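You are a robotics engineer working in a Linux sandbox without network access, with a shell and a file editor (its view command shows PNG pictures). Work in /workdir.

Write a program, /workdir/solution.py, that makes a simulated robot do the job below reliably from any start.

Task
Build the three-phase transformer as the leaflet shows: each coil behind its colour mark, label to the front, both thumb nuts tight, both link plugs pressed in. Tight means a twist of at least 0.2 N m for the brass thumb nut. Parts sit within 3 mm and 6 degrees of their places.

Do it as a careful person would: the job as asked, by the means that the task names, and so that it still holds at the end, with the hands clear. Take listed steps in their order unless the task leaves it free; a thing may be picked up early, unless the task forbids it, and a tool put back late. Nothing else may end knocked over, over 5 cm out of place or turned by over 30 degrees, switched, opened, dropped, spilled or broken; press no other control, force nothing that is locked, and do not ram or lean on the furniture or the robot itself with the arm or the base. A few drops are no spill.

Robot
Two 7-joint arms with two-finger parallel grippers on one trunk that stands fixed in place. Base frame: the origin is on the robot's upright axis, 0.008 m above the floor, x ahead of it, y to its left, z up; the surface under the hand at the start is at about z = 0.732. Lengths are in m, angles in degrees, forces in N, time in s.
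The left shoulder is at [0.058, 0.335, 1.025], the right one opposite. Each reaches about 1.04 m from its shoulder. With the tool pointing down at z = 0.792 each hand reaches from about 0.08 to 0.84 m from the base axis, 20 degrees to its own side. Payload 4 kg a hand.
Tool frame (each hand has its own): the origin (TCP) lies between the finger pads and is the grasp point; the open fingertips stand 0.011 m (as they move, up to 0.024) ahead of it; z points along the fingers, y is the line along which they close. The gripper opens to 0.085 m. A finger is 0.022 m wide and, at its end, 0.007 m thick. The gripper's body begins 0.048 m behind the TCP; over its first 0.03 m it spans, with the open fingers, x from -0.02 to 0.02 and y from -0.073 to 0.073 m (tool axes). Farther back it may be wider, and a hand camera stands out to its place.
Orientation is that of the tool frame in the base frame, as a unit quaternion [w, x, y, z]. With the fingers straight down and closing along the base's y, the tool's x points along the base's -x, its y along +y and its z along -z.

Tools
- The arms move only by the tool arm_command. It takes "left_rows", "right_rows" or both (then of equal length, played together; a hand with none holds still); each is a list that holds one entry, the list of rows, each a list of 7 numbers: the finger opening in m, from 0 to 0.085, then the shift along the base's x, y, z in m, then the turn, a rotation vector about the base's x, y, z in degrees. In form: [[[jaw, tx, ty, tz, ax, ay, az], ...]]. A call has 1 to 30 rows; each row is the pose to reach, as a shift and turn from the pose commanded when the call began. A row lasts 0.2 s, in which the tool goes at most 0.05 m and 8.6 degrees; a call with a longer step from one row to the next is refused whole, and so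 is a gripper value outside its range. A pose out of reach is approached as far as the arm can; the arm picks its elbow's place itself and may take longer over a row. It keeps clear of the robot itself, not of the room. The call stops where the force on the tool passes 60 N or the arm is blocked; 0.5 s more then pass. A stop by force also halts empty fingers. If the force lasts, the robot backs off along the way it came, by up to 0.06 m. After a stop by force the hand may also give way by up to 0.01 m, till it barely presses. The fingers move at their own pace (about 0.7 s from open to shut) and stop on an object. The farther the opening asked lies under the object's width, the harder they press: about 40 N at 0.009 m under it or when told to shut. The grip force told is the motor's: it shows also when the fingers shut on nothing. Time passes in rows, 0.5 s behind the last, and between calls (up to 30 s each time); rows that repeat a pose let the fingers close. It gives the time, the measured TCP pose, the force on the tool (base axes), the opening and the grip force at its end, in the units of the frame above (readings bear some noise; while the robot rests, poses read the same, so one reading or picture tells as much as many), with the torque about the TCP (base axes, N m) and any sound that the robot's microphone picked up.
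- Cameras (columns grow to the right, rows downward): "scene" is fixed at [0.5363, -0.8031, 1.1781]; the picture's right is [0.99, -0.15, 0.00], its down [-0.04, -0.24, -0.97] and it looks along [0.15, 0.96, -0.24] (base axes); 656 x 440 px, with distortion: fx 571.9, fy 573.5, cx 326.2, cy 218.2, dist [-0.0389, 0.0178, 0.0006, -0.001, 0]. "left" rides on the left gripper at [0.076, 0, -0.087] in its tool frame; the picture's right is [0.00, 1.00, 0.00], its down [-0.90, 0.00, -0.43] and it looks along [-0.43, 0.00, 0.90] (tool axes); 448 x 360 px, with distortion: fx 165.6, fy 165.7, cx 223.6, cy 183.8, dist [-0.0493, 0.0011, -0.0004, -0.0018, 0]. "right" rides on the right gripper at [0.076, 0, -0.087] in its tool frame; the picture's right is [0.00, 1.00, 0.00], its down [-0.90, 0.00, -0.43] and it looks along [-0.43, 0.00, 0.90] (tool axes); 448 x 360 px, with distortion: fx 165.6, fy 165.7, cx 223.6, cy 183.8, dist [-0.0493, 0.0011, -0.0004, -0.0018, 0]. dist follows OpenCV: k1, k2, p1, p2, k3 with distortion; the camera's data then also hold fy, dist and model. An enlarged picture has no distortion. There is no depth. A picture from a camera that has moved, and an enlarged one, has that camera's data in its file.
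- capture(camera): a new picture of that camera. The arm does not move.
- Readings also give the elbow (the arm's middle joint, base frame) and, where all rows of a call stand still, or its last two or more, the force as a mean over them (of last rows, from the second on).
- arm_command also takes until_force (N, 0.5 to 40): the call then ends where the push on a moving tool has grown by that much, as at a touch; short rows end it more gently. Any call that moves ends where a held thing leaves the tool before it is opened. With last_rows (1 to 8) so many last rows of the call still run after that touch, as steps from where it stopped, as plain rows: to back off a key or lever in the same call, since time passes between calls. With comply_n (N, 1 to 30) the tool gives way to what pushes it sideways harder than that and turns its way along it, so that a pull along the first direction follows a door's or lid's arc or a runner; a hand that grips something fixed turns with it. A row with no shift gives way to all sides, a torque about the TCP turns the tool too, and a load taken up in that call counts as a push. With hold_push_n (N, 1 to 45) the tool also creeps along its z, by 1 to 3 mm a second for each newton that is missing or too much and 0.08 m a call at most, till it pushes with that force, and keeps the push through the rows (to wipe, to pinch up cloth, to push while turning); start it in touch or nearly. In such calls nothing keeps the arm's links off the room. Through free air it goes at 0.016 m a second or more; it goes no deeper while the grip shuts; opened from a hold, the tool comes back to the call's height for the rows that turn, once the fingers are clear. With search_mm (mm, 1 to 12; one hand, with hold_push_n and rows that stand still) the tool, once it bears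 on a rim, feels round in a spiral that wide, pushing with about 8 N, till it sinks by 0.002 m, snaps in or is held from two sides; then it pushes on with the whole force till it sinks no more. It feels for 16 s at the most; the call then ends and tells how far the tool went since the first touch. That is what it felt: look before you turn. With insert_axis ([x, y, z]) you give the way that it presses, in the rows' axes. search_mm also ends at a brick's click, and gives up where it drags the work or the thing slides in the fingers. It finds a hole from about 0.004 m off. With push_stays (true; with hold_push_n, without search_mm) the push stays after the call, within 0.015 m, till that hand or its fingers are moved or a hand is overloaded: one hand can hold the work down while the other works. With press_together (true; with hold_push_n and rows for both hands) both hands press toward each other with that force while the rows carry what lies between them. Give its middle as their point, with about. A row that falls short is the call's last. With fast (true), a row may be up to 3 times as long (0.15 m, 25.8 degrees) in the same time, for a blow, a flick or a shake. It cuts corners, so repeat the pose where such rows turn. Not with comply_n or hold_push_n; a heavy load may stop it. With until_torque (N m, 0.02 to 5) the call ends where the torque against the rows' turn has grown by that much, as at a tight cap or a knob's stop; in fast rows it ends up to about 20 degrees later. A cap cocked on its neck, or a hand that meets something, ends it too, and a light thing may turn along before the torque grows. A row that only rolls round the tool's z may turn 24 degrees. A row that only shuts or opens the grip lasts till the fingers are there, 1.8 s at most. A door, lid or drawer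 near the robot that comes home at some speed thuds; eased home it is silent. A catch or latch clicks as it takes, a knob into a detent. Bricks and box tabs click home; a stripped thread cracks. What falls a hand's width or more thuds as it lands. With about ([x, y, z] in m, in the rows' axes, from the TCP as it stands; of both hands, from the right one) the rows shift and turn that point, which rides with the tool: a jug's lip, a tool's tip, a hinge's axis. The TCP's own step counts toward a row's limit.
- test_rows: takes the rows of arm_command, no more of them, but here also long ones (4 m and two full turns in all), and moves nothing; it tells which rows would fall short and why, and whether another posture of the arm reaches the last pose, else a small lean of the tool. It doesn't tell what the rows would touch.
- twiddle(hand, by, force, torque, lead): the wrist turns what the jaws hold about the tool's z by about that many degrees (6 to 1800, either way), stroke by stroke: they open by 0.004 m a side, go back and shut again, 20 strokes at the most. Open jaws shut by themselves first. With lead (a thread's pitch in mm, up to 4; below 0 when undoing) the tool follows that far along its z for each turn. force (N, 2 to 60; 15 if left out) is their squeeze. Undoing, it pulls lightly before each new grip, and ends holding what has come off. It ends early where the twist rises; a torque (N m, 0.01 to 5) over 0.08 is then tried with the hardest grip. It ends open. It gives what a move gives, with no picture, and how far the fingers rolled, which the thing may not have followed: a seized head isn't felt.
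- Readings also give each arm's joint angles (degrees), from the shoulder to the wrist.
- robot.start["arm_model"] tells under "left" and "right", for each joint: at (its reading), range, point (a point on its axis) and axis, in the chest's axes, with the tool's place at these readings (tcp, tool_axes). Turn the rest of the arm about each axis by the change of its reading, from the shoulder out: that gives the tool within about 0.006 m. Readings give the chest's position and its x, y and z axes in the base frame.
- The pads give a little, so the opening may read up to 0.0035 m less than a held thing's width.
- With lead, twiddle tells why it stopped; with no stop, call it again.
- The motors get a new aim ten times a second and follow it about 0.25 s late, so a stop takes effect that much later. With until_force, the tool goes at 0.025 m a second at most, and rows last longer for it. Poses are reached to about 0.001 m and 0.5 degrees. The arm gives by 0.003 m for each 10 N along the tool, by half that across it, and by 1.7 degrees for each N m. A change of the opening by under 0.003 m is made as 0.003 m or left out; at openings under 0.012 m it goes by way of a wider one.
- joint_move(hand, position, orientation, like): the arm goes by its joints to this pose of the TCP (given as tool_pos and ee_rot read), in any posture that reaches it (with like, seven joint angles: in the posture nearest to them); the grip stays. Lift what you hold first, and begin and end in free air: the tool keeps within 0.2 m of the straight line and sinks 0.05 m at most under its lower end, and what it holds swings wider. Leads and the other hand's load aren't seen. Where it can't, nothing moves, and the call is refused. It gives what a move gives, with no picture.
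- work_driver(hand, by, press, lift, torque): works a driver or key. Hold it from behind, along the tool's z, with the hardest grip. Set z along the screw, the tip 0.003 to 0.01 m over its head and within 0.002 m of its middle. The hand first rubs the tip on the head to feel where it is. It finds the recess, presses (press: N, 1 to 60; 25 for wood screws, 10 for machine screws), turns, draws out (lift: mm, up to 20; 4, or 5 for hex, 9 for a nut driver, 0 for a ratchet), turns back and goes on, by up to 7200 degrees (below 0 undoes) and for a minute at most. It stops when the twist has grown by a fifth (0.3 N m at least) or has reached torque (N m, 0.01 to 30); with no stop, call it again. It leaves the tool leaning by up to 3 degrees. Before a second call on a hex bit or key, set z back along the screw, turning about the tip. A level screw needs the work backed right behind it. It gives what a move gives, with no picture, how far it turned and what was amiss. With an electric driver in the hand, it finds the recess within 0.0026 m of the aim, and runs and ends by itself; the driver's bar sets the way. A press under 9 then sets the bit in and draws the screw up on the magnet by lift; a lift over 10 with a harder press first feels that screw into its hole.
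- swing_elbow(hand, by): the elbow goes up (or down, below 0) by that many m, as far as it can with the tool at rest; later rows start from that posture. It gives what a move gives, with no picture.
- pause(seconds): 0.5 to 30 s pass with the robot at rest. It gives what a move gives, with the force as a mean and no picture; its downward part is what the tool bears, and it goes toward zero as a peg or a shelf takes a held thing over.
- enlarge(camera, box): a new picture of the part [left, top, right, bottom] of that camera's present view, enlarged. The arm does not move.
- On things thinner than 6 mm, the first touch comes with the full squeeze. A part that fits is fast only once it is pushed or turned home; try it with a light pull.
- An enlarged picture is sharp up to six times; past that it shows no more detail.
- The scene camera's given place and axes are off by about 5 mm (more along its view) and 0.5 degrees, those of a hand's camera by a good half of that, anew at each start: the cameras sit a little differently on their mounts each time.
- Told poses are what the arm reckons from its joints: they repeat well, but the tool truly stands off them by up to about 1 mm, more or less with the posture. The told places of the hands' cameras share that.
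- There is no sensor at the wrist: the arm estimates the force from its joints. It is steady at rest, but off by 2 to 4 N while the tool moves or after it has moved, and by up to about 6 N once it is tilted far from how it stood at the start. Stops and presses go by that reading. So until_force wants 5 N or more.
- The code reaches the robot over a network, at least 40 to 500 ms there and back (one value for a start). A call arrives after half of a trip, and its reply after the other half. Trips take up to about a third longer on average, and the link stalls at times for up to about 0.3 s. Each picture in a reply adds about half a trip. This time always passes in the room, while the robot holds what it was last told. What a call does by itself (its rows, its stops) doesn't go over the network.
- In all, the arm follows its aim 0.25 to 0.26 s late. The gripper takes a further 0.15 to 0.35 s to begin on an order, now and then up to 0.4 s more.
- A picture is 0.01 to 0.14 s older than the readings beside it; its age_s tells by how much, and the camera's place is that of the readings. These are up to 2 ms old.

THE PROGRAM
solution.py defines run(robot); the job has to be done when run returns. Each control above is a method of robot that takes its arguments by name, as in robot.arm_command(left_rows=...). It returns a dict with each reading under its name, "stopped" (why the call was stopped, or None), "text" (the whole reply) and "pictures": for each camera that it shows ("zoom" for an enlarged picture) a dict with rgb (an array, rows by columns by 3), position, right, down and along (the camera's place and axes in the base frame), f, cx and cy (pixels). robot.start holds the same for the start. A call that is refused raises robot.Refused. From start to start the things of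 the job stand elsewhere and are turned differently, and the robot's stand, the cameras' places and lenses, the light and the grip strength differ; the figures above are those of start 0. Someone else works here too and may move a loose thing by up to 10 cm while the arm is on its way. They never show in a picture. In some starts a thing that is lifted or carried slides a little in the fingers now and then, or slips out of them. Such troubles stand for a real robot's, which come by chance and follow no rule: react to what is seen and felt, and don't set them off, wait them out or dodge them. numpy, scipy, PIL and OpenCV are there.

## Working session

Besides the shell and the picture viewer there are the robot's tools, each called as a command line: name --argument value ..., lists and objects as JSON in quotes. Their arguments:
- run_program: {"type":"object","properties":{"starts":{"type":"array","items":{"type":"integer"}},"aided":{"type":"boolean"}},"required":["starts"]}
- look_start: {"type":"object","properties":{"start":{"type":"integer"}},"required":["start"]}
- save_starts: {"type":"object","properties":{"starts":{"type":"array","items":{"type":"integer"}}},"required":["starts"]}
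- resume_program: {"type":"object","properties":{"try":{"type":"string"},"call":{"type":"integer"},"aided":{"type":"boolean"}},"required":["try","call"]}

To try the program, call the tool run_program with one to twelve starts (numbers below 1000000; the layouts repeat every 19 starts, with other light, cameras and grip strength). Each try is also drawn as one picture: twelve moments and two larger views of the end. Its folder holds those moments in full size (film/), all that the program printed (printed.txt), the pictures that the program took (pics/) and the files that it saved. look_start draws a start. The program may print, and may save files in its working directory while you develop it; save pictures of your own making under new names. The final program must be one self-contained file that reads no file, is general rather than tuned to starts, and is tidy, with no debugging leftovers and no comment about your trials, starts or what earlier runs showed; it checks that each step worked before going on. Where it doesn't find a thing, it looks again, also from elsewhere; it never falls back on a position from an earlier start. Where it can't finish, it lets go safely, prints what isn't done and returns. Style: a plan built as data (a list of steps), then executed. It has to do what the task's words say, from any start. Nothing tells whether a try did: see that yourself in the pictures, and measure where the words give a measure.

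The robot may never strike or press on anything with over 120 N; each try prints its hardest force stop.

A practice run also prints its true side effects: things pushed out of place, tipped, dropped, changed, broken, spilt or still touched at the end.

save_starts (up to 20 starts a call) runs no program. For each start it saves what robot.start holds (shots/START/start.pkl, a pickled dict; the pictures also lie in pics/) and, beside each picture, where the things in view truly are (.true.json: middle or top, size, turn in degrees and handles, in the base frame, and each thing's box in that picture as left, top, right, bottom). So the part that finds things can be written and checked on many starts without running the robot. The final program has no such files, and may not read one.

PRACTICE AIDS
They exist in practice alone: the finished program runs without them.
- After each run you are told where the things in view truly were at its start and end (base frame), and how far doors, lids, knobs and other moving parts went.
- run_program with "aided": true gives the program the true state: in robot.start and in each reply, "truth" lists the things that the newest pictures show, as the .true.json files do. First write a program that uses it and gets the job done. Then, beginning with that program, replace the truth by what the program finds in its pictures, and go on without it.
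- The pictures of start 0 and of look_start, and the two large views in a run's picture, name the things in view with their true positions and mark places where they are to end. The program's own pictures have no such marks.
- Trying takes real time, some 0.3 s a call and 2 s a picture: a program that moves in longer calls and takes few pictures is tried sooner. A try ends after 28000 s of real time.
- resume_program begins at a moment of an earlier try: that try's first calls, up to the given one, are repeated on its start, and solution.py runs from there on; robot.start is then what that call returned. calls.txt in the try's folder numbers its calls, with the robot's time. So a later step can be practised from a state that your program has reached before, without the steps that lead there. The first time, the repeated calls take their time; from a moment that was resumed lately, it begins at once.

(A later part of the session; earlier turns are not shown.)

```bash
cd /workdir && cat src/50_hand* src/60_bench*
```

```text
class Hand(Arm):
    """An arm together with the camera that rides on it."""

    def __init__(self, robot, side):
        super().__init__(robot, side)
        self.lens = robot.start["pictures"][side]
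        self.mount, self.sightings = inv(self.pose) @ camera_pose(self.lens), 1
        self.correction, self.tint, self.calibrated = np.eye(4), MAT_TINT, False

    def snap(self, window):
        reply = self.robot.enlarge(camera=self.side, box=[int(edge) for edge in window])
        picture = reply["pictures"]["zoom"]
        self.sightings += 1
        drift = step_between(self.mount, inv(self.pose) @ camera_pose(picture))
        self.mount = nudged(self.mount, drift / self.sightings)
        return View(self, picture, self.opening)

    def look(self, points, margin):
        """An enlarged picture of these points and the margin around them."""
        local = apply(inv(self.pose @ self.mount @ self.correction), np.atleast_2d(points))
        scale = self.lens["f"] / np.maximum(local[:, 2:], 0.02)
        size, centre = np.array(self.lens["rgb"].shape[1::-1]), (self.lens["cx"], self.lens["cy"])
        low = np.clip(((local[:, :2] - margin) * scale).min(0) + centre, 0, size)
        high = np.clip(((local[:, :2] + margin) * scale).max(0) + centre, 0, size)
        half = size / 2 * np.clip(((high - low) / size).max(), 1 / 6, 0.9)
        middle = np.clip((low + high) / 2, half, size - half)
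        return self.snap(np.r_[middle - half, middle + half])

    def above(self, point, height, aside=0.0, roll=0.0):
        """The tool pose that puts the camera this high over a point."""
        eye = self.mount[:3, 3]
        frame = tool_pose(point + height * UP, self.bearing(point) + roll) @ shift(-eye[0], aside, -eye[2])
        return self.within_reach(frame, point)

    def holds(self, width):
        return abs(self.opening - width + 1.5 * MM) < 3.5 * MM and self.read("grip_force") > 8
# ---------------------------------------------------------------------------
# The bench as an obstacle, and the choice of grasps
# ---------------------------------------------------------------------------

SMALL, TALL = 0.055, 0.27
STANDOFF, SHOVE = 0.06, 0.04


@dataclasses.dataclass(eq=False)
class Part:
    kind: Kind
    frame: np.ndarray
    fitted: bool = False

    @property
    def solids(self):
        return placed(self.frame, self.kind.shape.solids)

    @property
    def middle(self):
        return apply(self.frame, self.kind.shape.middle)


class Relief:
    """Heights over the bench as an image, to tell how deep points dip into things."""

    def __init__(self, origin, cell, heights):
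        self.to_image, self.cell, self.heights, self.grown = inv(origin), cell, heights, {}

    def support(self, points, radius):
        """The height at these points of what is broad enough for a disc of this radius."""
        broad = cv2.morphologyEx(self.heights, cv2.MORPH_OPEN, round_kernel(radius / self.cell))
        return sample(broad, apply(self.to_image, points)[..., :2] / self.cell)

    def dip(self, frames, points, spread):
        """For each pose of the points: how far the lowest is under the relief, widened by the spread."""
        if spread not in self.grown:
            self.grown[spread] = cv2.dilate(self.heights, round_kernel(spread / self.cell))
        if not len(frames):
            return np.zeros(0)
        frames = np.float32(self.to_image @ frames)
        local = np.float32(points) @ frames[:, :3, :3].transpose(0, 2, 1) + frames[:, None, :3, 3]
        heights = cv2.remap(self.grown[spread], local[..., :2] / np.float32(self.cell), None, cv2.INTER_NEAREST)
        return (heights - local[..., 2]).max(1)


class Bench:
    """The base, the parts recognised so far, and how high everything else may be."""

    def __init__(self, base):
        self.base, self.level, self.parts = base, base[2, 3], []
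        flat = pose(base[:3, 3]) @ turn("z", heading(base[:3, 0]))
        self.chart = Chart(flat, (-0.64, 0.5), (-0.4, 0.44))
        self.origin = pose(self.chart.points[0, 0], flat[:3, :3])
        self.clutter = np.full(self.chart.points.shape[:2], SMALL, np.float32)

    def solids_of_parts(self, but=None):
        return [solid for part in self.parts if part is not but for solid in part.solids]

    def solids(self, but=None):
        return placed(self.base, BASE.solids + STUDS) + self.solids_of_parts(but)

    def parts_of(self, kind):
        return [part for part in self.parts if part.kind is kind]

    def bare(self, view):
        """Where a view shows the mat, a yellow line on it or a known thing."""
        mat, yellow = (view.looks_like(colour) > -0.4 for colour in ("mat", "yellow"))
        kernel = round_kernel(10.5 * MM * view.focus / (view.camera[2, 3] - self.level))
        thin = cv2.morphologyEx(np.uint8(~mat), cv2.MORPH_OPEN, kernel) == 0
        bare = (mat | yellow & thin) & view.unblocked | view.cover(self.solids(), 3 * MM)
        return cv2.morphologyEx(np.uint8(bare), cv2.MORPH_CLOSE, np.ones((3, 3)))

    def note(self, views, least):
        """Where enough views show the bench, lowers the clutter to the level that is seen against the mat."""
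        masks = [self.bare(view) for view in views]
        shown = sum(sample(np.float32(view.unblocked), view.project(self.chart.points)) > 0.99 for view in views)
        chosen = shown >= least
        self.clutter[chosen] = SMALL
        for height in np.arange(0, SMALL, 5 * MM):
            points = self.chart.points[chosen] + height * UP
            free = np.zeros_like(chosen)
            for view, mask in zip(views, masks):
                pixels = view.project(points)
                columns, rows = np.clip(np.round(pixels), 0, view.size - 1).astype(int).T
                free[chosen] |= view.shows(pixels) & (mask[rows, columns] > 0)
            self.clutter[free] = height
            chosen &= ~free

    def reliefs(self, but=None):
        """Two reliefs: of the known things, and of the clutter, where wide things count as tall."""
        known = np.zeros(2 * np.array(self.clutter.shape), np.float32)
        hulls = [apply(inv(self.origin), corners([solid])) for solid in self.solids(but)]
        for hull in sorted(hulls, key=lambda hull: hull[:, 2].max()):
            cv2.fillConvexPoly(known, cv2.convexHull(np.round(hull[:, :2] / MM).astype(np.int32)), hull[:, 2].max())
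        inside = cv2.distanceTransform(np.uint8(self.clutter > SMALL - MM), cv2.DIST_L2, 3) * Chart.CELL
        clutter = np.minimum(cv2.medianBlur(self.clutter, 3) + 2 * inside, TALL)
        return Relief(self.origin, MM, known), Relief(self.origin, Chart.CELL, clutter)

    def chart_round(self, point, reach):
        """A chart that lies on the mat and on the known things round a point."""
        chart = Chart(shift(*point[:2], self.level), (-reach, reach), (-reach, reach))
        chart.points[..., 2] += self.reliefs()[0].support(chart.points, 0.01)
        return chart

    def likely_places(self, views, kind, vacated):
        """Where far views hint at a part of this kind: first on the mat, then on the base."""
        crowded = Relief(self.origin, Chart.CELL, cv2.blur(np.float32(self.clutter > 0), (70, 70)))

        def doubt(candidate):
            merit, spot = candidate
            return crowded.support(spot[None, :3, 3], 0)[0] + apart(spot, self.base)[0] - merit

        on_mat = sorted(candidates(views, self.chart, kind, self.solids() + vacated, 20), key=doubt)[:5]
        on_base = candidates(views, self.chart_round(self.base[:3, 3], 0.13), kind, [], 4)
        return [[apply(spot, kind.shape.middle * UP) for _, spot in spots] for spots in (on_mat, on_base)]

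    def discern(self, views, chart, kind):
        """A part of this kind that the views show on the chart and that isn't known yet, or None."""
        known, spots = self.solids(), []
        views = [view.without([solid for twin in self.parts_of(kind) for solid in twin.solids]) for view in views]
        for _, spot in candidates(views, chart, kind, known, 2) + candidates(views, chart, kind, [], 2 * kind.count):
            if all(apart(spot, other)[0] > 4 * MM for other in spots):
                spots.append(spot)
        fits = [recognise(views, kind, spot, self.level, known) for spot in spots]
        fits = [(frame, match) for frame, match in fits if match > kind.least_match]
        return Part(kind, best_fit(fits)[0]) if fits else None

    def free_spot(self, part, hand):
        """The roomiest place on the mat that the hand reaches with ease."""
        known, clutter = self.reliefs(part)
        empty = (known.heights[::2, ::2] == 0) & (clutter.heights == 0)
        room = cv2.distanceTransform(np.uint8(empty), cv2.DIST_L2, 3) * Chart.CELL
        points = self.chart.points[..., :2]
        stretch = np.maximum(norm(points - hand.shoulder[:2], axis=-1) - 0.45, 0)
        merit = np.minimum(room, 0.13) - 0.3 * stretch - 0.05 * norm(points - self.base[:2, 3], axis=-1)
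        return pose(self.chart.points[np.unravel_index(merit.argmax(), merit.shape)], self.origin[:3, :3])


@functools.lru_cache
def hand_skin(width, gap=FINGER_GAP):
    """Points on a hand that opens round this width, each set with the least and the ample room for it."""
    shut, wide = gripper(width), gripper(min(width + 2 * gap, OPEN))
    return [(skin(shut[:2] + wide[:PAD_BOXES], 5 * MM), 1 * MM, 4 * MM),
            (skin(wide[PAD_BOXES:], 16 * MM), 6 * MM, 15 * MM)]


def has_room(hand, tool, width, known):
    """Whether the hand can be at this pose and open there."""
    return hand.reaches(tool, 0) and all(known.dip(tool[None], points, 0) < 0 for points, _, _ in hand_skin(width))


def squared(hold, intended):
    """A grasp as it is once the pads have turned and pushed the part's faces to themselves."""
    across = intended[:3, 1]
    return nudged(hold, np.r_[across * (across @ (intended - hold)[:3, 3]), swing(hold[:3, 1], across)])


def efforts(hand, kind, frame, rise, reliefs):
    """How awkward each grasp is with the part at this pose and that much above it; inf where it can't be."""
    holds, widths, flaws = kind.grasps
    known, clutter = reliefs
    tools = frame @ holds
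    lean = np.degrees(np.arccos(np.clip(-tools[:, 2, 2], -1, 1)))
    outward = tools[:, :2, 0] @ turn("z", hand.bearing(frame[:3, 3]))[:2, 0]
    costs = flaws / 2 + lean / 40 + (lean / 45) ** 2 + 0.1 * (1 - outward) ** 2
    costs[(lean > 61) | ~hand.reaches(tools) | ~hand.reaches(shift(z=rise) @ tools)] = np.inf
    for width in np.unique(widths):
        for points, least, ample in hand_skin(width):
            chosen = np.flatnonzero(np.isfinite(costs) & (widths == width))
            blocked = known.dip(tools[chosen], points, least) > -1.5 * least
            costs[chosen[blocked]], chosen = np.inf, chosen[~blocked]
            costs[chosen] += known.dip(tools[chosen], points, ample) > 0
            costs[chosen] += clutter.dip(tools[chosen], points, ample) > 0
            costs[chosen] += np.maximum(clutter.dip(tools[chosen], points, least), 0) / (1.5 * MM)
    return costs


class Station:
    """A place for a part, given as poses with surcharges: each grasp's least effort there, for each hand."""

    def __init__(self, hands, kind, choices, rise, reliefs):
        self.frames = [frame for frame, _ in choices]
        table = np.array([[efforts(hand, kind, frame, rise, reliefs) + extra for hand in hands]
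                          for frame, extra in choices])
        self.choice, self.costs = table.argmin(0), table.min(0)
        self.costs[1:] += 4


@dataclasses.dataclass
class Leg:
    """One pick and put: the hand and its grasp, and the part's pose at both ends."""

    hand: Hand
    hold: np.ndarray
    width: float
    start: np.ndarray
    end: np.ndarray
    last: bool


def plan_leg(hands, bench, part, step, mishaps):
    """The first leg of the easiest way to the step's seat, with the part set down between legs, or None."""
    kind, reliefs, regrasp = part.kind, bench.reliefs(part), 2.0
    holds, widths, _ = kind.grasps
    hinge = pose(part.middle) @ turn("z", heading(part.middle))
    shunned = sum(norm((part.frame @ holds - tool)[:, :3] * (1, 1, 1, 20), axis=(1, 2)) < 0.5 for tool in mishaps)
    tipped = [(hinge @ turn("y", -angle) @ inv(hinge) @ part.frame, 0.6 * angle + 2.5 * shunned)
              for angle in (0, 4, 8, 12, 16)]
    start = Station(hands, kind, tipped, STANDOFF, reliefs)
    blind = [2 * np.maximum((way @ holds)[:, 1, 0] + 0.5, 0) for way in kind.alike]
    seats = [(bench.base @ step.seat @ way, extra) for way, extra in zip(kind.alike, blind)]
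    goal = Station(hands, kind, seats, step.entry, reliefs)

    def between(first, second):
        return (first.costs + second.costs).min()

    target = goal
    if between(start, goal) > start.costs.min() + goal.costs.min() + regrasp:
        spot = bench.free_spot(part, hands[0])
        stops = [Station(hands, kind, [(resting(kind.shape, spot, turn("z", yaw) @ way), index / 4)], STANDOFF, reliefs)
                 for index, way in enumerate(kind.rests) for yaw in range(0, 360, 30)]
        links = np.array([[between(first, second) for second in stops] for first in stops]) + regrasp
        remaining = np.array([between(stop, goal) for stop in stops]) + regrasp
        for _ in range(3):
            remaining = np.minimum(remaining, (links + remaining).min(1))
        totals = remaining + [between(start, stop) for stop in stops]
        if totals.min() < between(start, goal):
            target = stops[totals.argmin()]
    if not np.isfinite(between(start, target)):
        return None
    best = np.unravel_index((start.costs + target.costs).argmin(), start.costs.shape)
    return Leg(hands[best[0]], holds[best[1]], widths[best[1]],
               start.frames[start.choice[best]], target.frames[target.choice[best]], target is goal)


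def plan_shove(hand, bench, part, mishaps):
    """The tool's first and last pose for pushing a part with shut fingers to where there is more room."""
    known, clutter = bench.reliefs(part)
    body, shoves = skin(part.solids, 4 * MM), []
    heights = np.linspace(body[:, 2].min() + 3 * MM, body[:, 2].max() - 4 * MM, 4)
    for yaw, (roll, half), height in itertools.product(range(0, 360, 15), ((0, 11), (90, 13)), heights):
        way = turn("z", yaw)[:3, 0]
        slides = np.array([pose(length * way) for length in np.linspace(0, SHOVE, 10)])
        tips = part.middle + (((body - part.middle) @ way).min() - (half + 3) * MM) * way
        first = tool_pose((*tips[:2], height + fingertip(0)), yaw + roll)
        tools = np.array([hand.within_reach(slide @ first) for slide in slides])
        scrapes = known.dip(slides, body, 0)
        if (not hand.reaches(tools).all() or scrapes.max() > max(scrapes[0], 0) + 2 * MM
                or any(known.dip(tools, points, least).max() > -least for points, least, _ in hand_skin(0, 0))):
            continue
        cost = sum(relief.dip(slides[-1:], body, spread)[0] for relief in (known, clutter) for spread in (0.012, 0.024))
        cost += 5 * sum(max(clutter.dip(tools, points, least).max(), 0) for points, least, _ in hand_skin(0, 0))
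        cost += height + 0.02 * sum(apart(tools[0], tool)[0] < 0.01 for tool in mishaps)
        shoves.append((cost, tools[0], tools[-1]))
    if not shoves:
        raise Setback(f"there is no way to take the {part.kind.name}")
    return min(shoves, key=lambda shove: shove[0])[1:]
```

```bash
cd /workdir && cat src/70_worker* src/80_plan*
```

```text
# ---------------------------------------------------------------------------
# Looking round, fetching parts and lining them up
# ---------------------------------------------------------------------------

NOMINAL_LEVEL = 0.74
SURVEY = [(0.5, 0.6), (0.5, 0.3), (0.5, 0.0), (0.74, 0.0), (0.76, 0.3), (0.74, 0.6)]
SURVEY_WINDOW = (94, 0, 354, 208)
CALIBRATION = [(180, 0), (90, 0), (0, 0), (-60, 0), (-45, 25), (90, -25)]


class Worker:
    """The robot at the bench. One hand works at a time; the other waits at its side."""

    def __init__(self, robot):
        self.hands = [Hand(robot, "left"), Hand(robot, "right")]
        self.hand, self.bench = self.hands[1], None
        self.offsets = itertools.cycle((0.0, 0.06, -0.06, 0.12, -0.12))
        self.overview, self.vacated = [], []    # the last survey, and what has been taken away since
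        self.held, self.hold, self.leg = None, None, None
        self.mishaps = []                       # tool poses of picks that came to nothing

    # Moving about

    def dip(self, frames, reliefs):
        """How deep the hand and its load would dip into anything at these poses; below 0 if they are clear."""
        load = placed(inv(self.hold), self.held.kind.shape.solids) if self.held else []
        points = skin(gripper(max(self.hand.opening, self.hand.jaw)) + load, 15 * MM)
        return max(relief.dip(np.array(frames), points, 15 * MM).max() for relief in reliefs)

    def travel(self, goal):
        """Moves the working hand to the goal by the lowest way that is clear."""
        hand = self.hand
        if self.bench is None:
            hand.move(goal)
            return
        reliefs, ways = self.bench.reliefs(self.held), []
        for level in min(hand.aim[2, 3], goal[2, 3]) + np.arange(0, 0.25, 0.01):
            first, second = (hand.within_reach(shift(z=level - end[2, 3]) @ end) if level > end[2, 3] else end
                             for end in (hand.aim, goal))
            dip = self.dip(hand.route([first, second], 0.015)[len(hand.route([first], 0.015)) - 1:], reliefs)
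            ways.append((dip, [first, first, second, second, goal]))
            if dip < (-25 if self.held else -12) * MM:
                break
        hand.move(*min(ways, key=lambda way: way[0])[1], pace=0.025 if self.held else 0.04)

    def park(self):
        hand = self.hand
        place = np.array([0.36, hand.outward * 0.5, 1.05])
        roll = lean_and_yaw(hand.pose)[1] - hand.bearing(hand.pose[:3, 3])
        self.travel(tool_pose(place, hand.bearing(place) + roll))

    def change_to(self, hand):
        if hand is not self.hand:
            self.park()
            self.hand = hand

    # Looking round

    def survey(self):
        """Pictures the whole bench, each time from other places."""
        self.change_to(self.hands[0])
        views, aside = [], next(self.offsets)
        for x, y in SURVEY:
            self.travel(self.hand.above(np.array([x, y, NOMINAL_LEVEL]), 0.4, aside))
            views.append(self.hand.snap(SURVEY_WINDOW))
        self.hand.tint = mat_tint([view.rgb for view in views])
        self.overview, self.vacated = views, []
        if self.bench:
            self.bench.parts = [part for part in self.bench.parts if part.fitted]
            self.bench.note(views, 1)

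    def calibrate(self, base, blockers):
        """Looks at the base from all round to learn the camera's mount; returns the base's pose."""
        hand, centre, views = self.hand, apply(base, (0, 0, 0.05)), []
        for yaw, pitch in CALIBRATION:
            frame = pose(centre, base[:3, :3]) @ turn("z", yaw) @ turn("y", pitch) @ POINTING_DOWN
            self.travel(hand.within_reach(frame @ shift(-0.02, 0, -0.17), centre))
            views.append(hand.look(centre, 0.115))
        hand.tint, hand.calibrated = mat_tint([view.rgb for view in views]), True
        return fit_mount(views, hand, base, blockers)

    def find_base(self):
        self.survey()
        base = recognise_base(self.overview, Chart(shift(z=NOMINAL_LEVEL), (0.2, 1.05), (-0.4, 0.9)))
        if base is None:
            raise Setback("the transformer base isn't in sight")
        self.bench = Bench(self.calibrate(base, []))
        self.bench.note(self.overview, 1)

    def find_holder(self):
        """Notes the plugs' holder as an obstacle; unrecognised, it counts as clutter."""
        holder = self.find(PLUG_HOLDER)
        if holder:
            holder.fitted = True

    def look_down(self, point, margin, aside, roll=0.0):
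        """Two views of a place, from this far to either side of it."""
        self.change_to(self.hands[0])
        reliefs, views = self.bench.reliefs(), []
        for side in SIDES:
            for height in np.arange(0.25, 0.45, 0.02):
                frame = self.hand.above(point, height, -side * aside, roll)
                if self.dip([frame], reliefs) < -0.02:
                    break
            self.travel(frame)
            views.append(self.hand.look(point, margin))
        return views

    def examine(self, kind, point):
        """Looks closely at a place and notes the parts of this kind there; returns the most upright, or None."""
        bench, reach, found = self.bench, max(kind.shape.radius + 0.03, 0.07), []
        views, chart = self.look_down(point, reach + 0.005, 0.055), bench.chart_round(point, reach)
        while len(bench.parts_of(kind)) < kind.count and (part := bench.discern(views, chart, kind)):
            bench.parts.append(part)
            found.append(part)
        part = max(found, key=lambda part: part.frame[2, 2], default=None)
        if part and (tilt(part.frame) > 10 or not all(view.frames(part.solids) for view in views)):
            self.inspect(part, views)
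        bench.note(views, len(views))
        return part

    def inspect(self, part, views):
        """Adds slanting views across a part's corners to tell for sure how it lies."""
        level_axis = min(part.frame[:3, :3].T, key=lambda axis: abs(axis[2]))
        roll = (heading(level_axis) - self.hand.bearing(part.middle)) % 90 - 45
        views = views + self.look_down(part.middle, part.kind.shape.radius + 0.02, 0.14, roll)
        guesses = [part.frame @ move for move in [UPRIGHT] + part.kind.similar]
        frame, match = settle(views, part.kind, guesses, self.bench.level, self.bench.solids(part))
        if match > part.kind.least_match - 0.4:
            part.frame = frame

    def places_to_look(self, kind, last):
        """Where the part was last seen, is kept or the overview hints at one, then where a new survey does."""
        bench = self.bench
        loose = [part for part in bench.parts_of(kind) if not part.fitted]
        if loose:
            last = last if last in loose else loose[0]
            bench.parts.remove(last)
            yield last.middle
        if kind.stands:
            yield from [holder.middle for holder in bench.parts_of(PLUG_HOLDER)]
        if not loose:
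            yield from bench.likely_places(self.overview, kind, self.vacated)[0][:3]
        self.survey()
        yield from itertools.chain(*bench.likely_places(self.overview, kind, []))

    def find(self, kind, last=None):
        """A loose part of this kind, or None."""
        return next(filter(None, (self.examine(kind, point) for point in self.places_to_look(kind, last))), None)

    def sight(self, part, slack):
        """Sees where a part near the fingers really is; returns whether it is there."""
        view = self.hand.look(corners(part.solids), 0.015)
        frame, match = follow([view], part.kind.shape, part.frame, slack, self.bench.solids(part))
        if match < part.kind.least_match - 0.25:
            return False
        part.frame = frame
        return True

    # Handling parts

    def hand_for(self, point):
        """The first hand that can point straight down at this place."""
        return next((hand for hand in self.hands if hand.reaches(tool_pose(point, 0))), self.hand)

    def take_over(self, hand):
        """Makes this hand ready for close work."""
        self.change_to(hand)
        if not hand.calibrated:
            self.calibrate(self.bench.base, self.bench.solids_of_parts())

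    def pick(self, part, leg):
        hand, kind, planned = leg.hand, part.kind, part.frame
        self.take_over(hand)
        hand.jaw, self.leg = leg.width + 2 * FINGER_GAP, leg
        self.vacated += part.solids
        self.travel(shift(z=STANDOFF) @ leg.start @ leg.hold)
        seen = self.sight(part, leeway((2, 2, 0.4), (0.3, 0.3, 2)))
        distance, angle = apart(planned, part.frame)
        if not seen or distance > 6 * MM or angle > 8:
            self.leg = None
            raise Setback(f"the {kind.name} has moved")
        grasp = part.frame @ inv(planned) @ leg.start @ leg.hold
        hand.move(shift(z=STANDOFF) @ grasp)
        if hand.feel(grasp, 8):
            raise Setback(f"the fingers met something on their way to the {kind.name}")
        hand.grip(leg.width - 0.012)
        if not hand.holds(leg.width):
            raise Setback(f"the fingers missed the {kind.name}")
        self.held, self.hold = part, squared(inv(part.frame) @ grasp, leg.hold)
        hand.move(shift(z=STANDOFF) @ hand.aim, pace=0.008)

    def shove(self, part):
        """Pushes a part that can't be gripped to where there is more room."""
        self.take_over(hand := self.hand_for(part.middle))
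        first, last = plan_shove(hand, self.bench, part, self.mishaps)
        self.mishaps.append(first)
        hand.jaw = 0.0
        self.travel(hand.within_reach(shift(z=STANDOFF) @ first))
        if hand.feel(first, 8):
            raise Setback(f"the fingers met something beside the {part.kind.name}")
        hand.feel(last, 10)
        part.frame = pose(hand.pose[:3, 3] - first[:3, 3]) @ part.frame
        hand.move(nudged(hand.aim, step_between(last, first) / 8), pace=0.005)
        hand.move(hand.within_reach(shift(z=STANDOFF) @ hand.aim), pace=0.015)

    def sight_load(self):
        """Sees how the held part sits in the fingers now; returns the views, or None if it isn't recognised."""
        hand, part = self.hand, self.held
        if not hand.holds(self.leg.width):
            raise Setback(f"the {part.kind.name} has slipped out of the fingers")
        part.frame = hand.pose @ inv(self.hold)
        overhang = max(part.kind.shape.corners[:, 0].max() - 0.026, 0)
        near_end = part.middle + overhang * part.frame[:3, 0] * np.sign(self.hold[0, 0])
        views = [hand.look(near_end, 0.035), hand.look(near_end, 0.075)]
        guess, slack = views[0].tool @ inv(self.hold), leeway((2, 0.5, 1.5), (0.5, 3, 0.5), hand.pose)
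        frame, match = follow(views, part.kind.shape, guess, slack, self.bench.solids(part))
        if match < part.kind.least_match or apart(guess, frame)[0] > 5 * MM:
            again = follow(views, part.kind.shape, frame, 3 * slack, self.bench.solids(part))
            frame, match = again if again[1] > match + 0.05 else (frame, match)
        if match < part.kind.least_match - 0.4:
            return None
        part.frame, self.hold = frame, inv(frame) @ views[0].tool
        return views

    def line_up(self, seat, rise):
        """Holds the part this high over its seat, as seen together with the base; returns the tool's seated pose."""
        hand, part, bench = self.hand, self.held, self.bench
        self.travel(hand.within_reach(shift(z=rise + 0.03) @ bench.base @ seat @ self.hold))
        of_base = []
        for _ in range(5):
            views = self.sight_load()
            if not views:
                raise Setback(f"the {part.kind.name} isn't in the fingers as it was")
            for view in views + [hand.look(apply(bench.base, BASE.edges[:, :3]), 0.005)]:
                view.load = part.solids
                of_base.append(view)
            base, match = fit_edges(of_base, BASE, bench.base, leeway(1, 0.1), bench.solids_of_parts(part))
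            seated = base @ seat @ self.hold
            if match < 0.25:
                raise Setback("the base isn't seen where it was")
            if not has_room(hand, seated, self.leg.width, bench.reliefs(part)[0]):
                raise Setback(f"the {part.kind.name} has slid too far in the fingers")
            distance, angle = apart(shift(z=rise) @ seated, hand.pose)
            hand.move(shift(z=rise) @ seated, pace=0.005, until_force=15)
            if distance < 1.5 * MM and angle < 1.5:
                return seated
        raise Setback(f"the {part.kind.name} doesn't line up")

    def release(self):
        """Opens the fingers a little and draws the hand up."""
        hand = self.hand
        if self.held:
            self.held.frame = hand.pose @ inv(self.hold)
        self.held = self.leg = None
        hand.grip(max(hand.jaw, hand.opening + 2 * FINGER_GAP))
        hand.move(hand.within_reach(shift(z=STANDOFF) @ hand.aim), pace=0.015)

    def set_down(self, frame):
        hand = self.hand
        self.travel(hand.within_reach(shift(z=STANDOFF) @ frame @ self.hold))
        self.sight_load()
        hand.move(hand.within_reach(shift(z=0.04) @ frame @ self.hold), pace=0.015)
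        hand.feel(hand.within_reach(shift(z=-0.02) @ frame @ self.hold), 6)
        self.release()

    def recover(self):
        """Frees the hand after a setback; a part that it still holds goes back onto the mat."""
        hand, part, leg, bench = self.hand, self.held, self.leg, self.bench
        if part and not hand.holds(leg.width):
            self.release()
            part.frame = shift(z=bench.level + 0.02 - part.middle[2]) @ part.frame
            return
        if leg:
            self.mishaps.append(leg.start @ leg.hold)
        if not part:
            self.release()
            return
        hand.move(hand.within_reach(shift(z=STANDOFF) @ hand.aim), pace=0.008)
        lay = inv(bench.origin) @ levelled(part.kind.shape, leg.start, bench.level)
        self.set_down(resting(part.kind.shape, bench.free_spot(part, hand), pose(axes=lay[:3, :3])))

    def withdraw(self):
        self.recover()
        self.park()
# ---------------------------------------------------------------------------
# The steps of the leaflet
# ---------------------------------------------------------------------------

ATTEMPTS = 12
NUT_TORQUE = 0.4
NUT_PLAY = 1.3          # mm left under each nut until both are down


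@dataclasses.dataclass
class Look:
    """A step that only finds something."""

    text: str
    do: object


@dataclasses.dataclass(eq=False)
class Fit:
    """A step that brings one part to its seat."""

    text: str
    kind: Kind
    place: tuple        # of the part's underside in the base's frame, in mm
    mouth: float        # height of that underside where the part first meets its guides, in mm
    part: Part = None

    @property
    def seat(self):
        return pose(np.array(self.place) * MM)

    @property
    def entry(self):
        return (self.mouth + 4 - self.place[2]) * MM

    def sits(self, bench, depth=0.0):
        """Whether the part, as last seen, is in its seat or up to this much deeper."""
        offset = inv(bench.base @ self.seat) @ self.part.frame
        angle = min(apart(offset, way)[1] for way in self.kind.alike)
        return (norm(offset[:2, 3]) < 3.5 * MM and -3 * MM - depth < offset[2, 3] < 3 * MM
                and (tilt(offset) if self.kind is THUMB_NUT else angle) < 6)

    def lower(self, hand, seated):
        """Feels down toward the tool's seated pose; returns whether it got there."""
        return hand.sink(seated, 8) < 3 * MM

    def insert(self, worker, seat):
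        """Puts the held part in its seat and lets go; returns whether it is seen to sit there."""
        for _ in range(3):
            if self.lower(worker.hand, worker.line_up(seat, self.entry)):
                worker.release()
                return worker.sight(self.part, leeway(1.5, 1.5)) and self.sits(worker.bench)
        raise Setback(f"the {self.kind.name} doesn't go down to its seat")

    def do(self, worker):
        for _ in range(6):
            self.part = worker.find(self.kind, self.part)
            if self.part is None:
                raise Setback(f"no loose {self.kind.name} is in sight")
            if self.sits(worker.bench):
                break
            leg = plan_leg(worker.hands, worker.bench, self.part, self, worker.mishaps)
            if leg is None:
                worker.shove(self.part)
                continue
            worker.pick(self.part, leg)
            if not leg.last:
                worker.set_down(leg.end)
            elif self.insert(worker, inv(worker.bench.base) @ leg.end):
                break
        else:
            raise Setback(f"the {self.kind.name} doesn't come to sit in its place")
        self.part.fitted = True


class PressIn(Fit):
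    """A step that brings a plug to its sockets and presses it home."""

    def lower(self, hand, seated):
        """Presses only once the pins have entered; the plug snaps as it goes home."""
        hand.heard, entered = "", (PIN_LENGTH - 4) * MM
        if hand.sink(seated, 7) > entered:
            hand.grope()
            if hand.sink(seated, 7) > entered:
                return False
        for force in (18, 28, 40):
            if "snap" not in hand.heard:
                hand.sink(seated, force)
        return "snap" in hand.heard


@dataclasses.dataclass(eq=False)
class Screw:
    """A step that turns a nut which is on its stud."""

    text: str
    fit: Fit

    def centre(self, worker):
        """Puts the open fingers round the nut, on its axis; returns how far it is above the bar."""
        hand, nut = worker.hand, self.fit.part
        nut.frame = pose(nut.frame[:3, 3])
        seen = worker.sight(nut, leeway((1, 1, 2), (1, 1, 3)))
        nut.fitted = seen and self.fit.sits(worker.bench, (THREAD_TOP - BAR_TOP) * MM)
        if not nut.fitted:
            raise Setback("the thumb nut isn't upright on its stud")
        tips = nut.frame[:3, 3] + (4 * MM + fingertip(0.026)) * UP
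        hand.move(tool_pose(tips, lean_and_yaw(hand.pose)[1]), pace=0.008)
        return (inv(worker.bench.base) @ nut.frame)[2, 3] - BAR_TOP * MM

    def spin(self, worker, turns, **options):
        """Turns the nut on; returns why that ended early, or None."""
        nut = self.fit.part
        stopped = worker.hand.twiddle(turns, **options)
        nut.frame = shift(z=-worker.hand.reading["fingers rolled"] / 360 * PITCH * MM) @ nut.frame
        return stopped

    def do(self, worker):
        if not self.fit.part.fitted:
            self.fit.do(worker)
        above = self.fit.part.middle + 0.04 * UP
        worker.take_over(hand := worker.hand_for(above))
        hand.jaw = 0.026 + 2 * FINGER_GAP
        worker.travel(tool_pose(above, hand.bearing(above)))
        self.centre(worker)
        self.turn(worker, self.centre(worker))
        worker.release()


class RunDown(Screw):
    """Runs a nut down to just above the bar; any farther, and it would lever up the bar's other end."""

    def turn(self, worker, gap):
        for _ in range(int(gap / MM / PITCH / 2) + 2):
            turns = (gap / MM - NUT_PLAY) / PITCH
            if abs(turns) < 0.5:
                return
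            self.spin(worker, float(np.clip(turns, -2, 2)))
            gap = self.centre(worker)
        raise Setback("the thumb nut doesn't run down")


class Tighten(Screw):
    """Turns a nut until it takes the full twist."""

    def turn(self, worker, gap):
        for _ in range(3 + int(gap / MM / PITCH / 2)):
            tight = "torque asked" in str(self.spin(worker, 2, torque=NUT_TORQUE))
            if self.centre(worker) < 2.7 * MM and tight:
                return
        raise Setback("the thumb nut doesn't come tight on the bar")


def make_plan():
    """The leaflet's steps, in its order."""
    names = {-1: "left", 1: "right"}
    nuts = {side: Fit(f"put the {names[side]} thumb nut on its stud", THUMB_NUT,
                      (side * STUD_X, CORE_Y, THREAD_TOP), STUD_TOP) for side in SIDES}
    return [
        Look("find the transformer base", Worker.find_base),
        *[Fit(f"put the {colour} coil on its limb", COILS[colour], (x, CORE_Y, RAIL_TOP), LIMB_TOP)
          for colour, x in LIMB_X.items()],
        Fit("lay the yoke on the limbs", IRON_YOKE, (0, CORE_Y, LIMB_TOP), LIMB_TOP),
        Fit("put the clamp bar over the yoke", CLAMP_BAR, (0, CORE_Y, BAR_TOP - BAR_HEIGHT), STUD_TOP - LIP),
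        nuts[-1],
        RunDown("run the left thumb nut down", nuts[-1]),
        nuts[1],
        RunDown("run the right thumb nut down", nuts[1]),
        Tighten("tighten the right thumb nut", nuts[1]),
        Tighten("tighten the left thumb nut", nuts[-1]),
        Tighten("make sure that the right thumb nut is still tight", nuts[1]),
        Look("find the plugs' holder", Worker.find_holder),
        *[PressIn(f"press the {names[side]} link plug in", LINK_PLUG,
                  (side * SOCKET_X, SOCKET_Y, SOCKET_TOP - PIN_LENGTH), SOCKET_TOP) for side in SIDES],
    ]


def carry_out(worker, step, troubles):
    """Tries a step until it has worked; returns whether it did."""
    for attempt in range(ATTEMPTS):
        try:
            if attempt:
                worker.recover()
            step.do(worker)
            return True
        except troubles as trouble:
            print(f"Could not {step.text}: {trouble}")
    return False


def run(robot):
    worker, plan, troubles = Worker(robot), make_plan(), (Setback, robot.Refused)
    while plan and carry_out(worker, plan[0], troubles):
        plan.pop(0)
    carry_out(worker, Look("take the hands clear", Worker.withdraw), troubles)
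    print("Not done: " + "; ".join(step.text for step in plan) if plan else "The transformer is built.")
```

```bash
cd /workdir && cat dev.py mk.sh lg.sh sec.sh pp.sh build.py
```

```text
# ---- development harness (not part of the final program) ----
import pickle as _pk, traceback as _tb, time as _time
np.set_printoptions(precision=1, suppress=True, linewidth=220)
_LOG=[]; _S=dict(n=0,pic=0,truth={},t=0)
def _log(*a): _LOG.append(f"[{_S['n']} p{_S['pic']} t{_S['t']:.0f}] "+' '.join(str(x) for x in a)); open('log.txt','a').write(_LOG[-1]+'\n')
def _md(s): return np.r_[s[:3]*1e3,np.degrees(s[3:])]
class _Robot:
    def __init__(s,r): s.r=r; s.start=r.start; s.Refused=r.Refused
    def __getattr__(s,name):
        def call(**k):
            r=getattr(s.r,name)(**k); _S['n']+=1; _S['pic']+=len(r.get('pictures') or ()); _S['t']=r.get('time',_S['t'])
            for nm in {t['name'] for t in r.get('truth') or []}:
                if r.get('pictures'): _S['truth'][nm]=[t for t in r['truth'] if t['name']==nm]
            side=k.get('hand') or ('left' if 'left_rows' in k else 'right')
            extra={a:b for a,b in r.items() if a not in s.start and a not in('truth',) and 'allow' not in a and 'stop' not in a and not a.startswith(('left_','right_')) and name!='enlarge'}
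            opts={a:b for a,b in k.items() if 'rows' not in a}
            if name not in('enlarge','capture') and (opts and opts!={'until_force':8} or r.get('stopped') or extra):
                _log(' ',name,opts,'| stop:',str(r.get('stopped')).split('; the commanded')[0].replace('the force on the tool changed by as much as was asked','TOUCH').replace('stopped in ',''),'|',extra or '',np.array(r.get(side+'_tool_pos',0))*1e3,'F',r.get(side+'_contact_force'),'M',r.get(side+'_moment'),'w',r.get(side+'_grip_width'),r.get(side+'_grip_force'))
            if name=='twiddle' and r.get('stopped'): _log('   TEXT',[l for l in r['text'].split('\n') if not l.startswith(('left','right','chest','time'))])
            return r
        return call
def _vs(kind,frame):
    m=apply(frame,kind.shape.middle); ts=[t for nm,l in _S['truth'].items() if nm.endswith(kind.name) for t in l]
    if not ts: return f'at {m*1e3} yaw {heading(frame[:3,0]):.0f} tilt {tilt(frame):.0f}'
    t=min(ts,key=lambda t:norm(m-t['centre'])); return f"at {m*1e3} err {(m-t['centre'])*1e3} dyaw {wrap(heading(frame[:3,0])-t['yaw']):.0f} tilt {tilt(frame):.0f}/{t['tilt']}"
_KIND={id(k.shape):k for k in [*COILS.values(),IRON_YOKE,CLAMP_BAR,THUMB_NUT,LINK_PLUG,PLUG_HOLDER]}
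def _dump(tag,views,**k):
    _pk.dump(dict(views=[dict(rgb=v.rgb,focus=v.focus,centre=v.centre,size=v.size,told=v.told,opening=v.opening) for v in views],eye=dict(mount=views[0].eye.mount,correction=views[0].eye.correction,tint=views[0].eye.tint),truth=_S['truth'],**k),open(f"{tag}_{_S['n']:04d}_{len(_LOG)}.pkl",'wb'))
def _wrap(owner,name,after):
    f=owner[name] if isinstance(owner,dict) else getattr(owner,name)
    def g(*a,**k):
        t0=_time.process_time(); r=f(*a,**k); _S['dt']=_time.process_time()-t0; after(r,*a,**k); return r
    owner.__setitem__(name,g) if isinstance(owner,dict) else setattr(owner,name,g)
def _a(r,views,kind,spot,level,blockers,*a): _log('recognise',kind.name,f'{r[1]:.2f} col {colour_fit(views,kind.shape,r[0]):.2f}',_vs(kind,r[0])); _dump('rec',views,kind=kind.name,spot=spot,level=level,blockers=blockers,result=r)
_wrap(globals(),'recognise',_a)
def _a(r,views,shape,guess,slack,blockers):
    if any(f.name=='recognise' for f in _tb.extract_stack()): return
    k=_KIND[id(shape)]; T=inv(views[0].tool); _log('follow',k.name,f'{r[1]:.2f} col {colour_fit(views,shape,r[0]):.2f}','step(tool)',_md(step_between(T@guess@shift(*shape.middle),T@r[0]@shift(*shape.middle))),_vs(k,r[0])); _dump('fol',views,kind=k.name,guess=guess,slack=slack,blockers=blockers,result=r)
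_wrap(globals(),'follow',_a)
def _a(r,views,shape,guess,slack,blockers,*a,**k):
    if shape is BASE and not k: _log('   base',f'{r[1]:.2f}',np.round(_md(step_between(guess,r[0])),2).tolist())
_wrap(globals(),'fit_edges',_a)
_wrap(globals(),'fit_mount',lambda r,views,eye,base,b:_log('mount',eye.side,np.round(_md(step_between(np.eye(4),eye.correction)),2).tolist(),'base',r[:3,3]*1e3,round(heading(r[:3,0]),1),round(tilt(r),2)))
def _a(r,hands,bench,part,step,m):
    if r is None: _log('leg NONE'); return
    d=lambda T:f"lean {180-tilt(T):.0f} roll {wrap(lean_and_yaw(T)[1]-r.hand.bearing(T[:3,3])):.0f}"
    _log('leg',r.hand.side,'last' if r.last else f'via {r.end[:3,3]*1e3} tilt {tilt(r.end):.0f}','tips',apply(r.hold,(0,0,fingertip(r.width)))*1e3,'w',r.width,'| pick',d(r.start@r.hold),f'tipped {apart(r.start,part.frame)[1]:.0f}','| put',d(r.end@r.hold),f"{_S['dt']:.1f}s")
    k,c=bench.reliefs(); cv2.imwrite(f"relief_{_S['n']:04d}.png",np.uint8(np.clip(np.dstack([k.heights[::2,::2]*0+(k.heights[::2,::2]>0)*255,k.heights[::2,::2]*1800,np.sqrt(c.heights/.27)*255]),0,255))[::-1])
_wrap(globals(),'plan_leg',_a)
_wrap(globals(),'plan_shove',lambda r,h,b,p,m:_log('shove',r[0][:3,3]*1e3,r[1][:3,3]*1e3,'part',p.middle*1e3,f"{_S['dt']:.1f}s"))
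_wrap(Arm,'sink',lambda r,s,g,f:_log(f'sink {f} gap {r*1e3:.1f}',s.force))
_wrap(Screw,'centre',lambda r,*a:_log(f'nut gap {r*1e3:.1f}'))
_wrap(Fit,'sits',lambda r,s,b:norm((inv(b.base@s.seat)@s.part.frame)[:3,3])<.02 and _log('sits',r,_md(step_between(np.eye(4),inv(b.base@s.seat)@s.part.frame))))
_wrap(Worker,'survey',lambda r,s:_log('survey'))
_wrap(Arm,'grip',lambda r,s,o:_log('grip',round(o*1e3,1),'->',round(s.opening*1e3,1),s.read('grip_force'),'F',s.force))
_co=carry_out
def carry_out(worker,step,*a):
    _log('=====',step.text); return _co(worker,step,*a)
_print=print
def print(*a): _log('PRINT',*a)
ONLY=None
_mp=make_plan
def make_plan():
    P=_mp()
    if not ONLY: return P
    def fake(s):
        def do(w):
            if isinstance(s,Fit) and s.kind is not THUMB_NUT and FAKE: w.bench.parts.append(Part(s.kind,w.bench.base@s.seat,True))
        return Look('skip',do)
    return [s if any(o in s.text for o in ONLY+('transformer base',)) else fake(s) for s in P]
_run=run
def run(robot):
    t0=_time.time()
    try: _run(_Robot(robot))
    except Exception: _log(_tb.format_exc())
    _print(_LOG[-1][-300:],'| setbacks',sum('Could not' in l for l in _LOG),'real',round(_time.time()-t0))
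#!/bin/bash
# mk.sh [words...] : dev build, optionally only the steps naming these words
python3 build.py dev.py
if [ $# -gt 0 ]; then printf "ONLY=(%s); FAKE=%s\n" "$(printf "'%s'," "$@")" "${FAKE:-True}" >> solution.py; fi
#!/bin/bash
# short log: drops poor recognitions and base fits
grep -vE "recognise [a-z ]+ (-|0\.[0-7])|    base |grip .* 0\.[0-9] F" runs/$1/log.txt | sed -E 's/ +/ /g; s/\[ /[/g; s/arm_command//; s/until_force/uf/; s/ \(left hand\)//; s/step\(tool\)/st/; s/ M \[.*//; s/recognise/rec/; s/follow/fol/; s/link plug/plug/; s/thumb nut/nut/; s/at \[[^]]*\] err/err/' | uniq | cut -c1-${2:-170}
#!/bin/bash
# sec.sh RUN from-regex to-regex [maxlines] [width]
./lg.sh $1 260 | awk "/$2/{f=1} f&&/$3/{exit} f" | grep -vE "nut gap" | sed -E "s/'hand': '(left|right)', //; s/np.float64//; s/, 'lead': 1.0//; s/\| stop: None \|//; s/; the commanded pose.*//; s/0000+[0-9]//" | head -${4:-60} | cut -c1-${5:-170}
#!/bin/bash
# pp.sh RUN cols scale n1 n2 ... (n = picture count from the log)
r=$1; c=$2; s=$3; shift 3; fs=""
for n in "$@"; do fs="$fs $(ls -v runs/$r/pics/*zoom.png | sed -n ${n}p)"; done
python3 mont.py tmp/a.png $c $s $fs
import glob,sys
s='\n\n'.join(open(f).read() for f in sorted(glob.glob('src/*.py'))+sys.argv[1:])
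open('solution.py','w').write(s); compile(s,'solution.py','exec'); print(s.count('\n'),'lines')
```

```bash
cd /workdir && sed -i "s/_wrap(Fit,'sits',lambda r,s,b:/_wrap(Fit,'sits',lambda r,s,b,*a:/" dev.py && ./mk.sh && df -h /workdir | tail -1 && du -sh runs
```

```text
1894 lines
/dev/vda        252G  3.8G   78G   5% /
2.3G	runs
```

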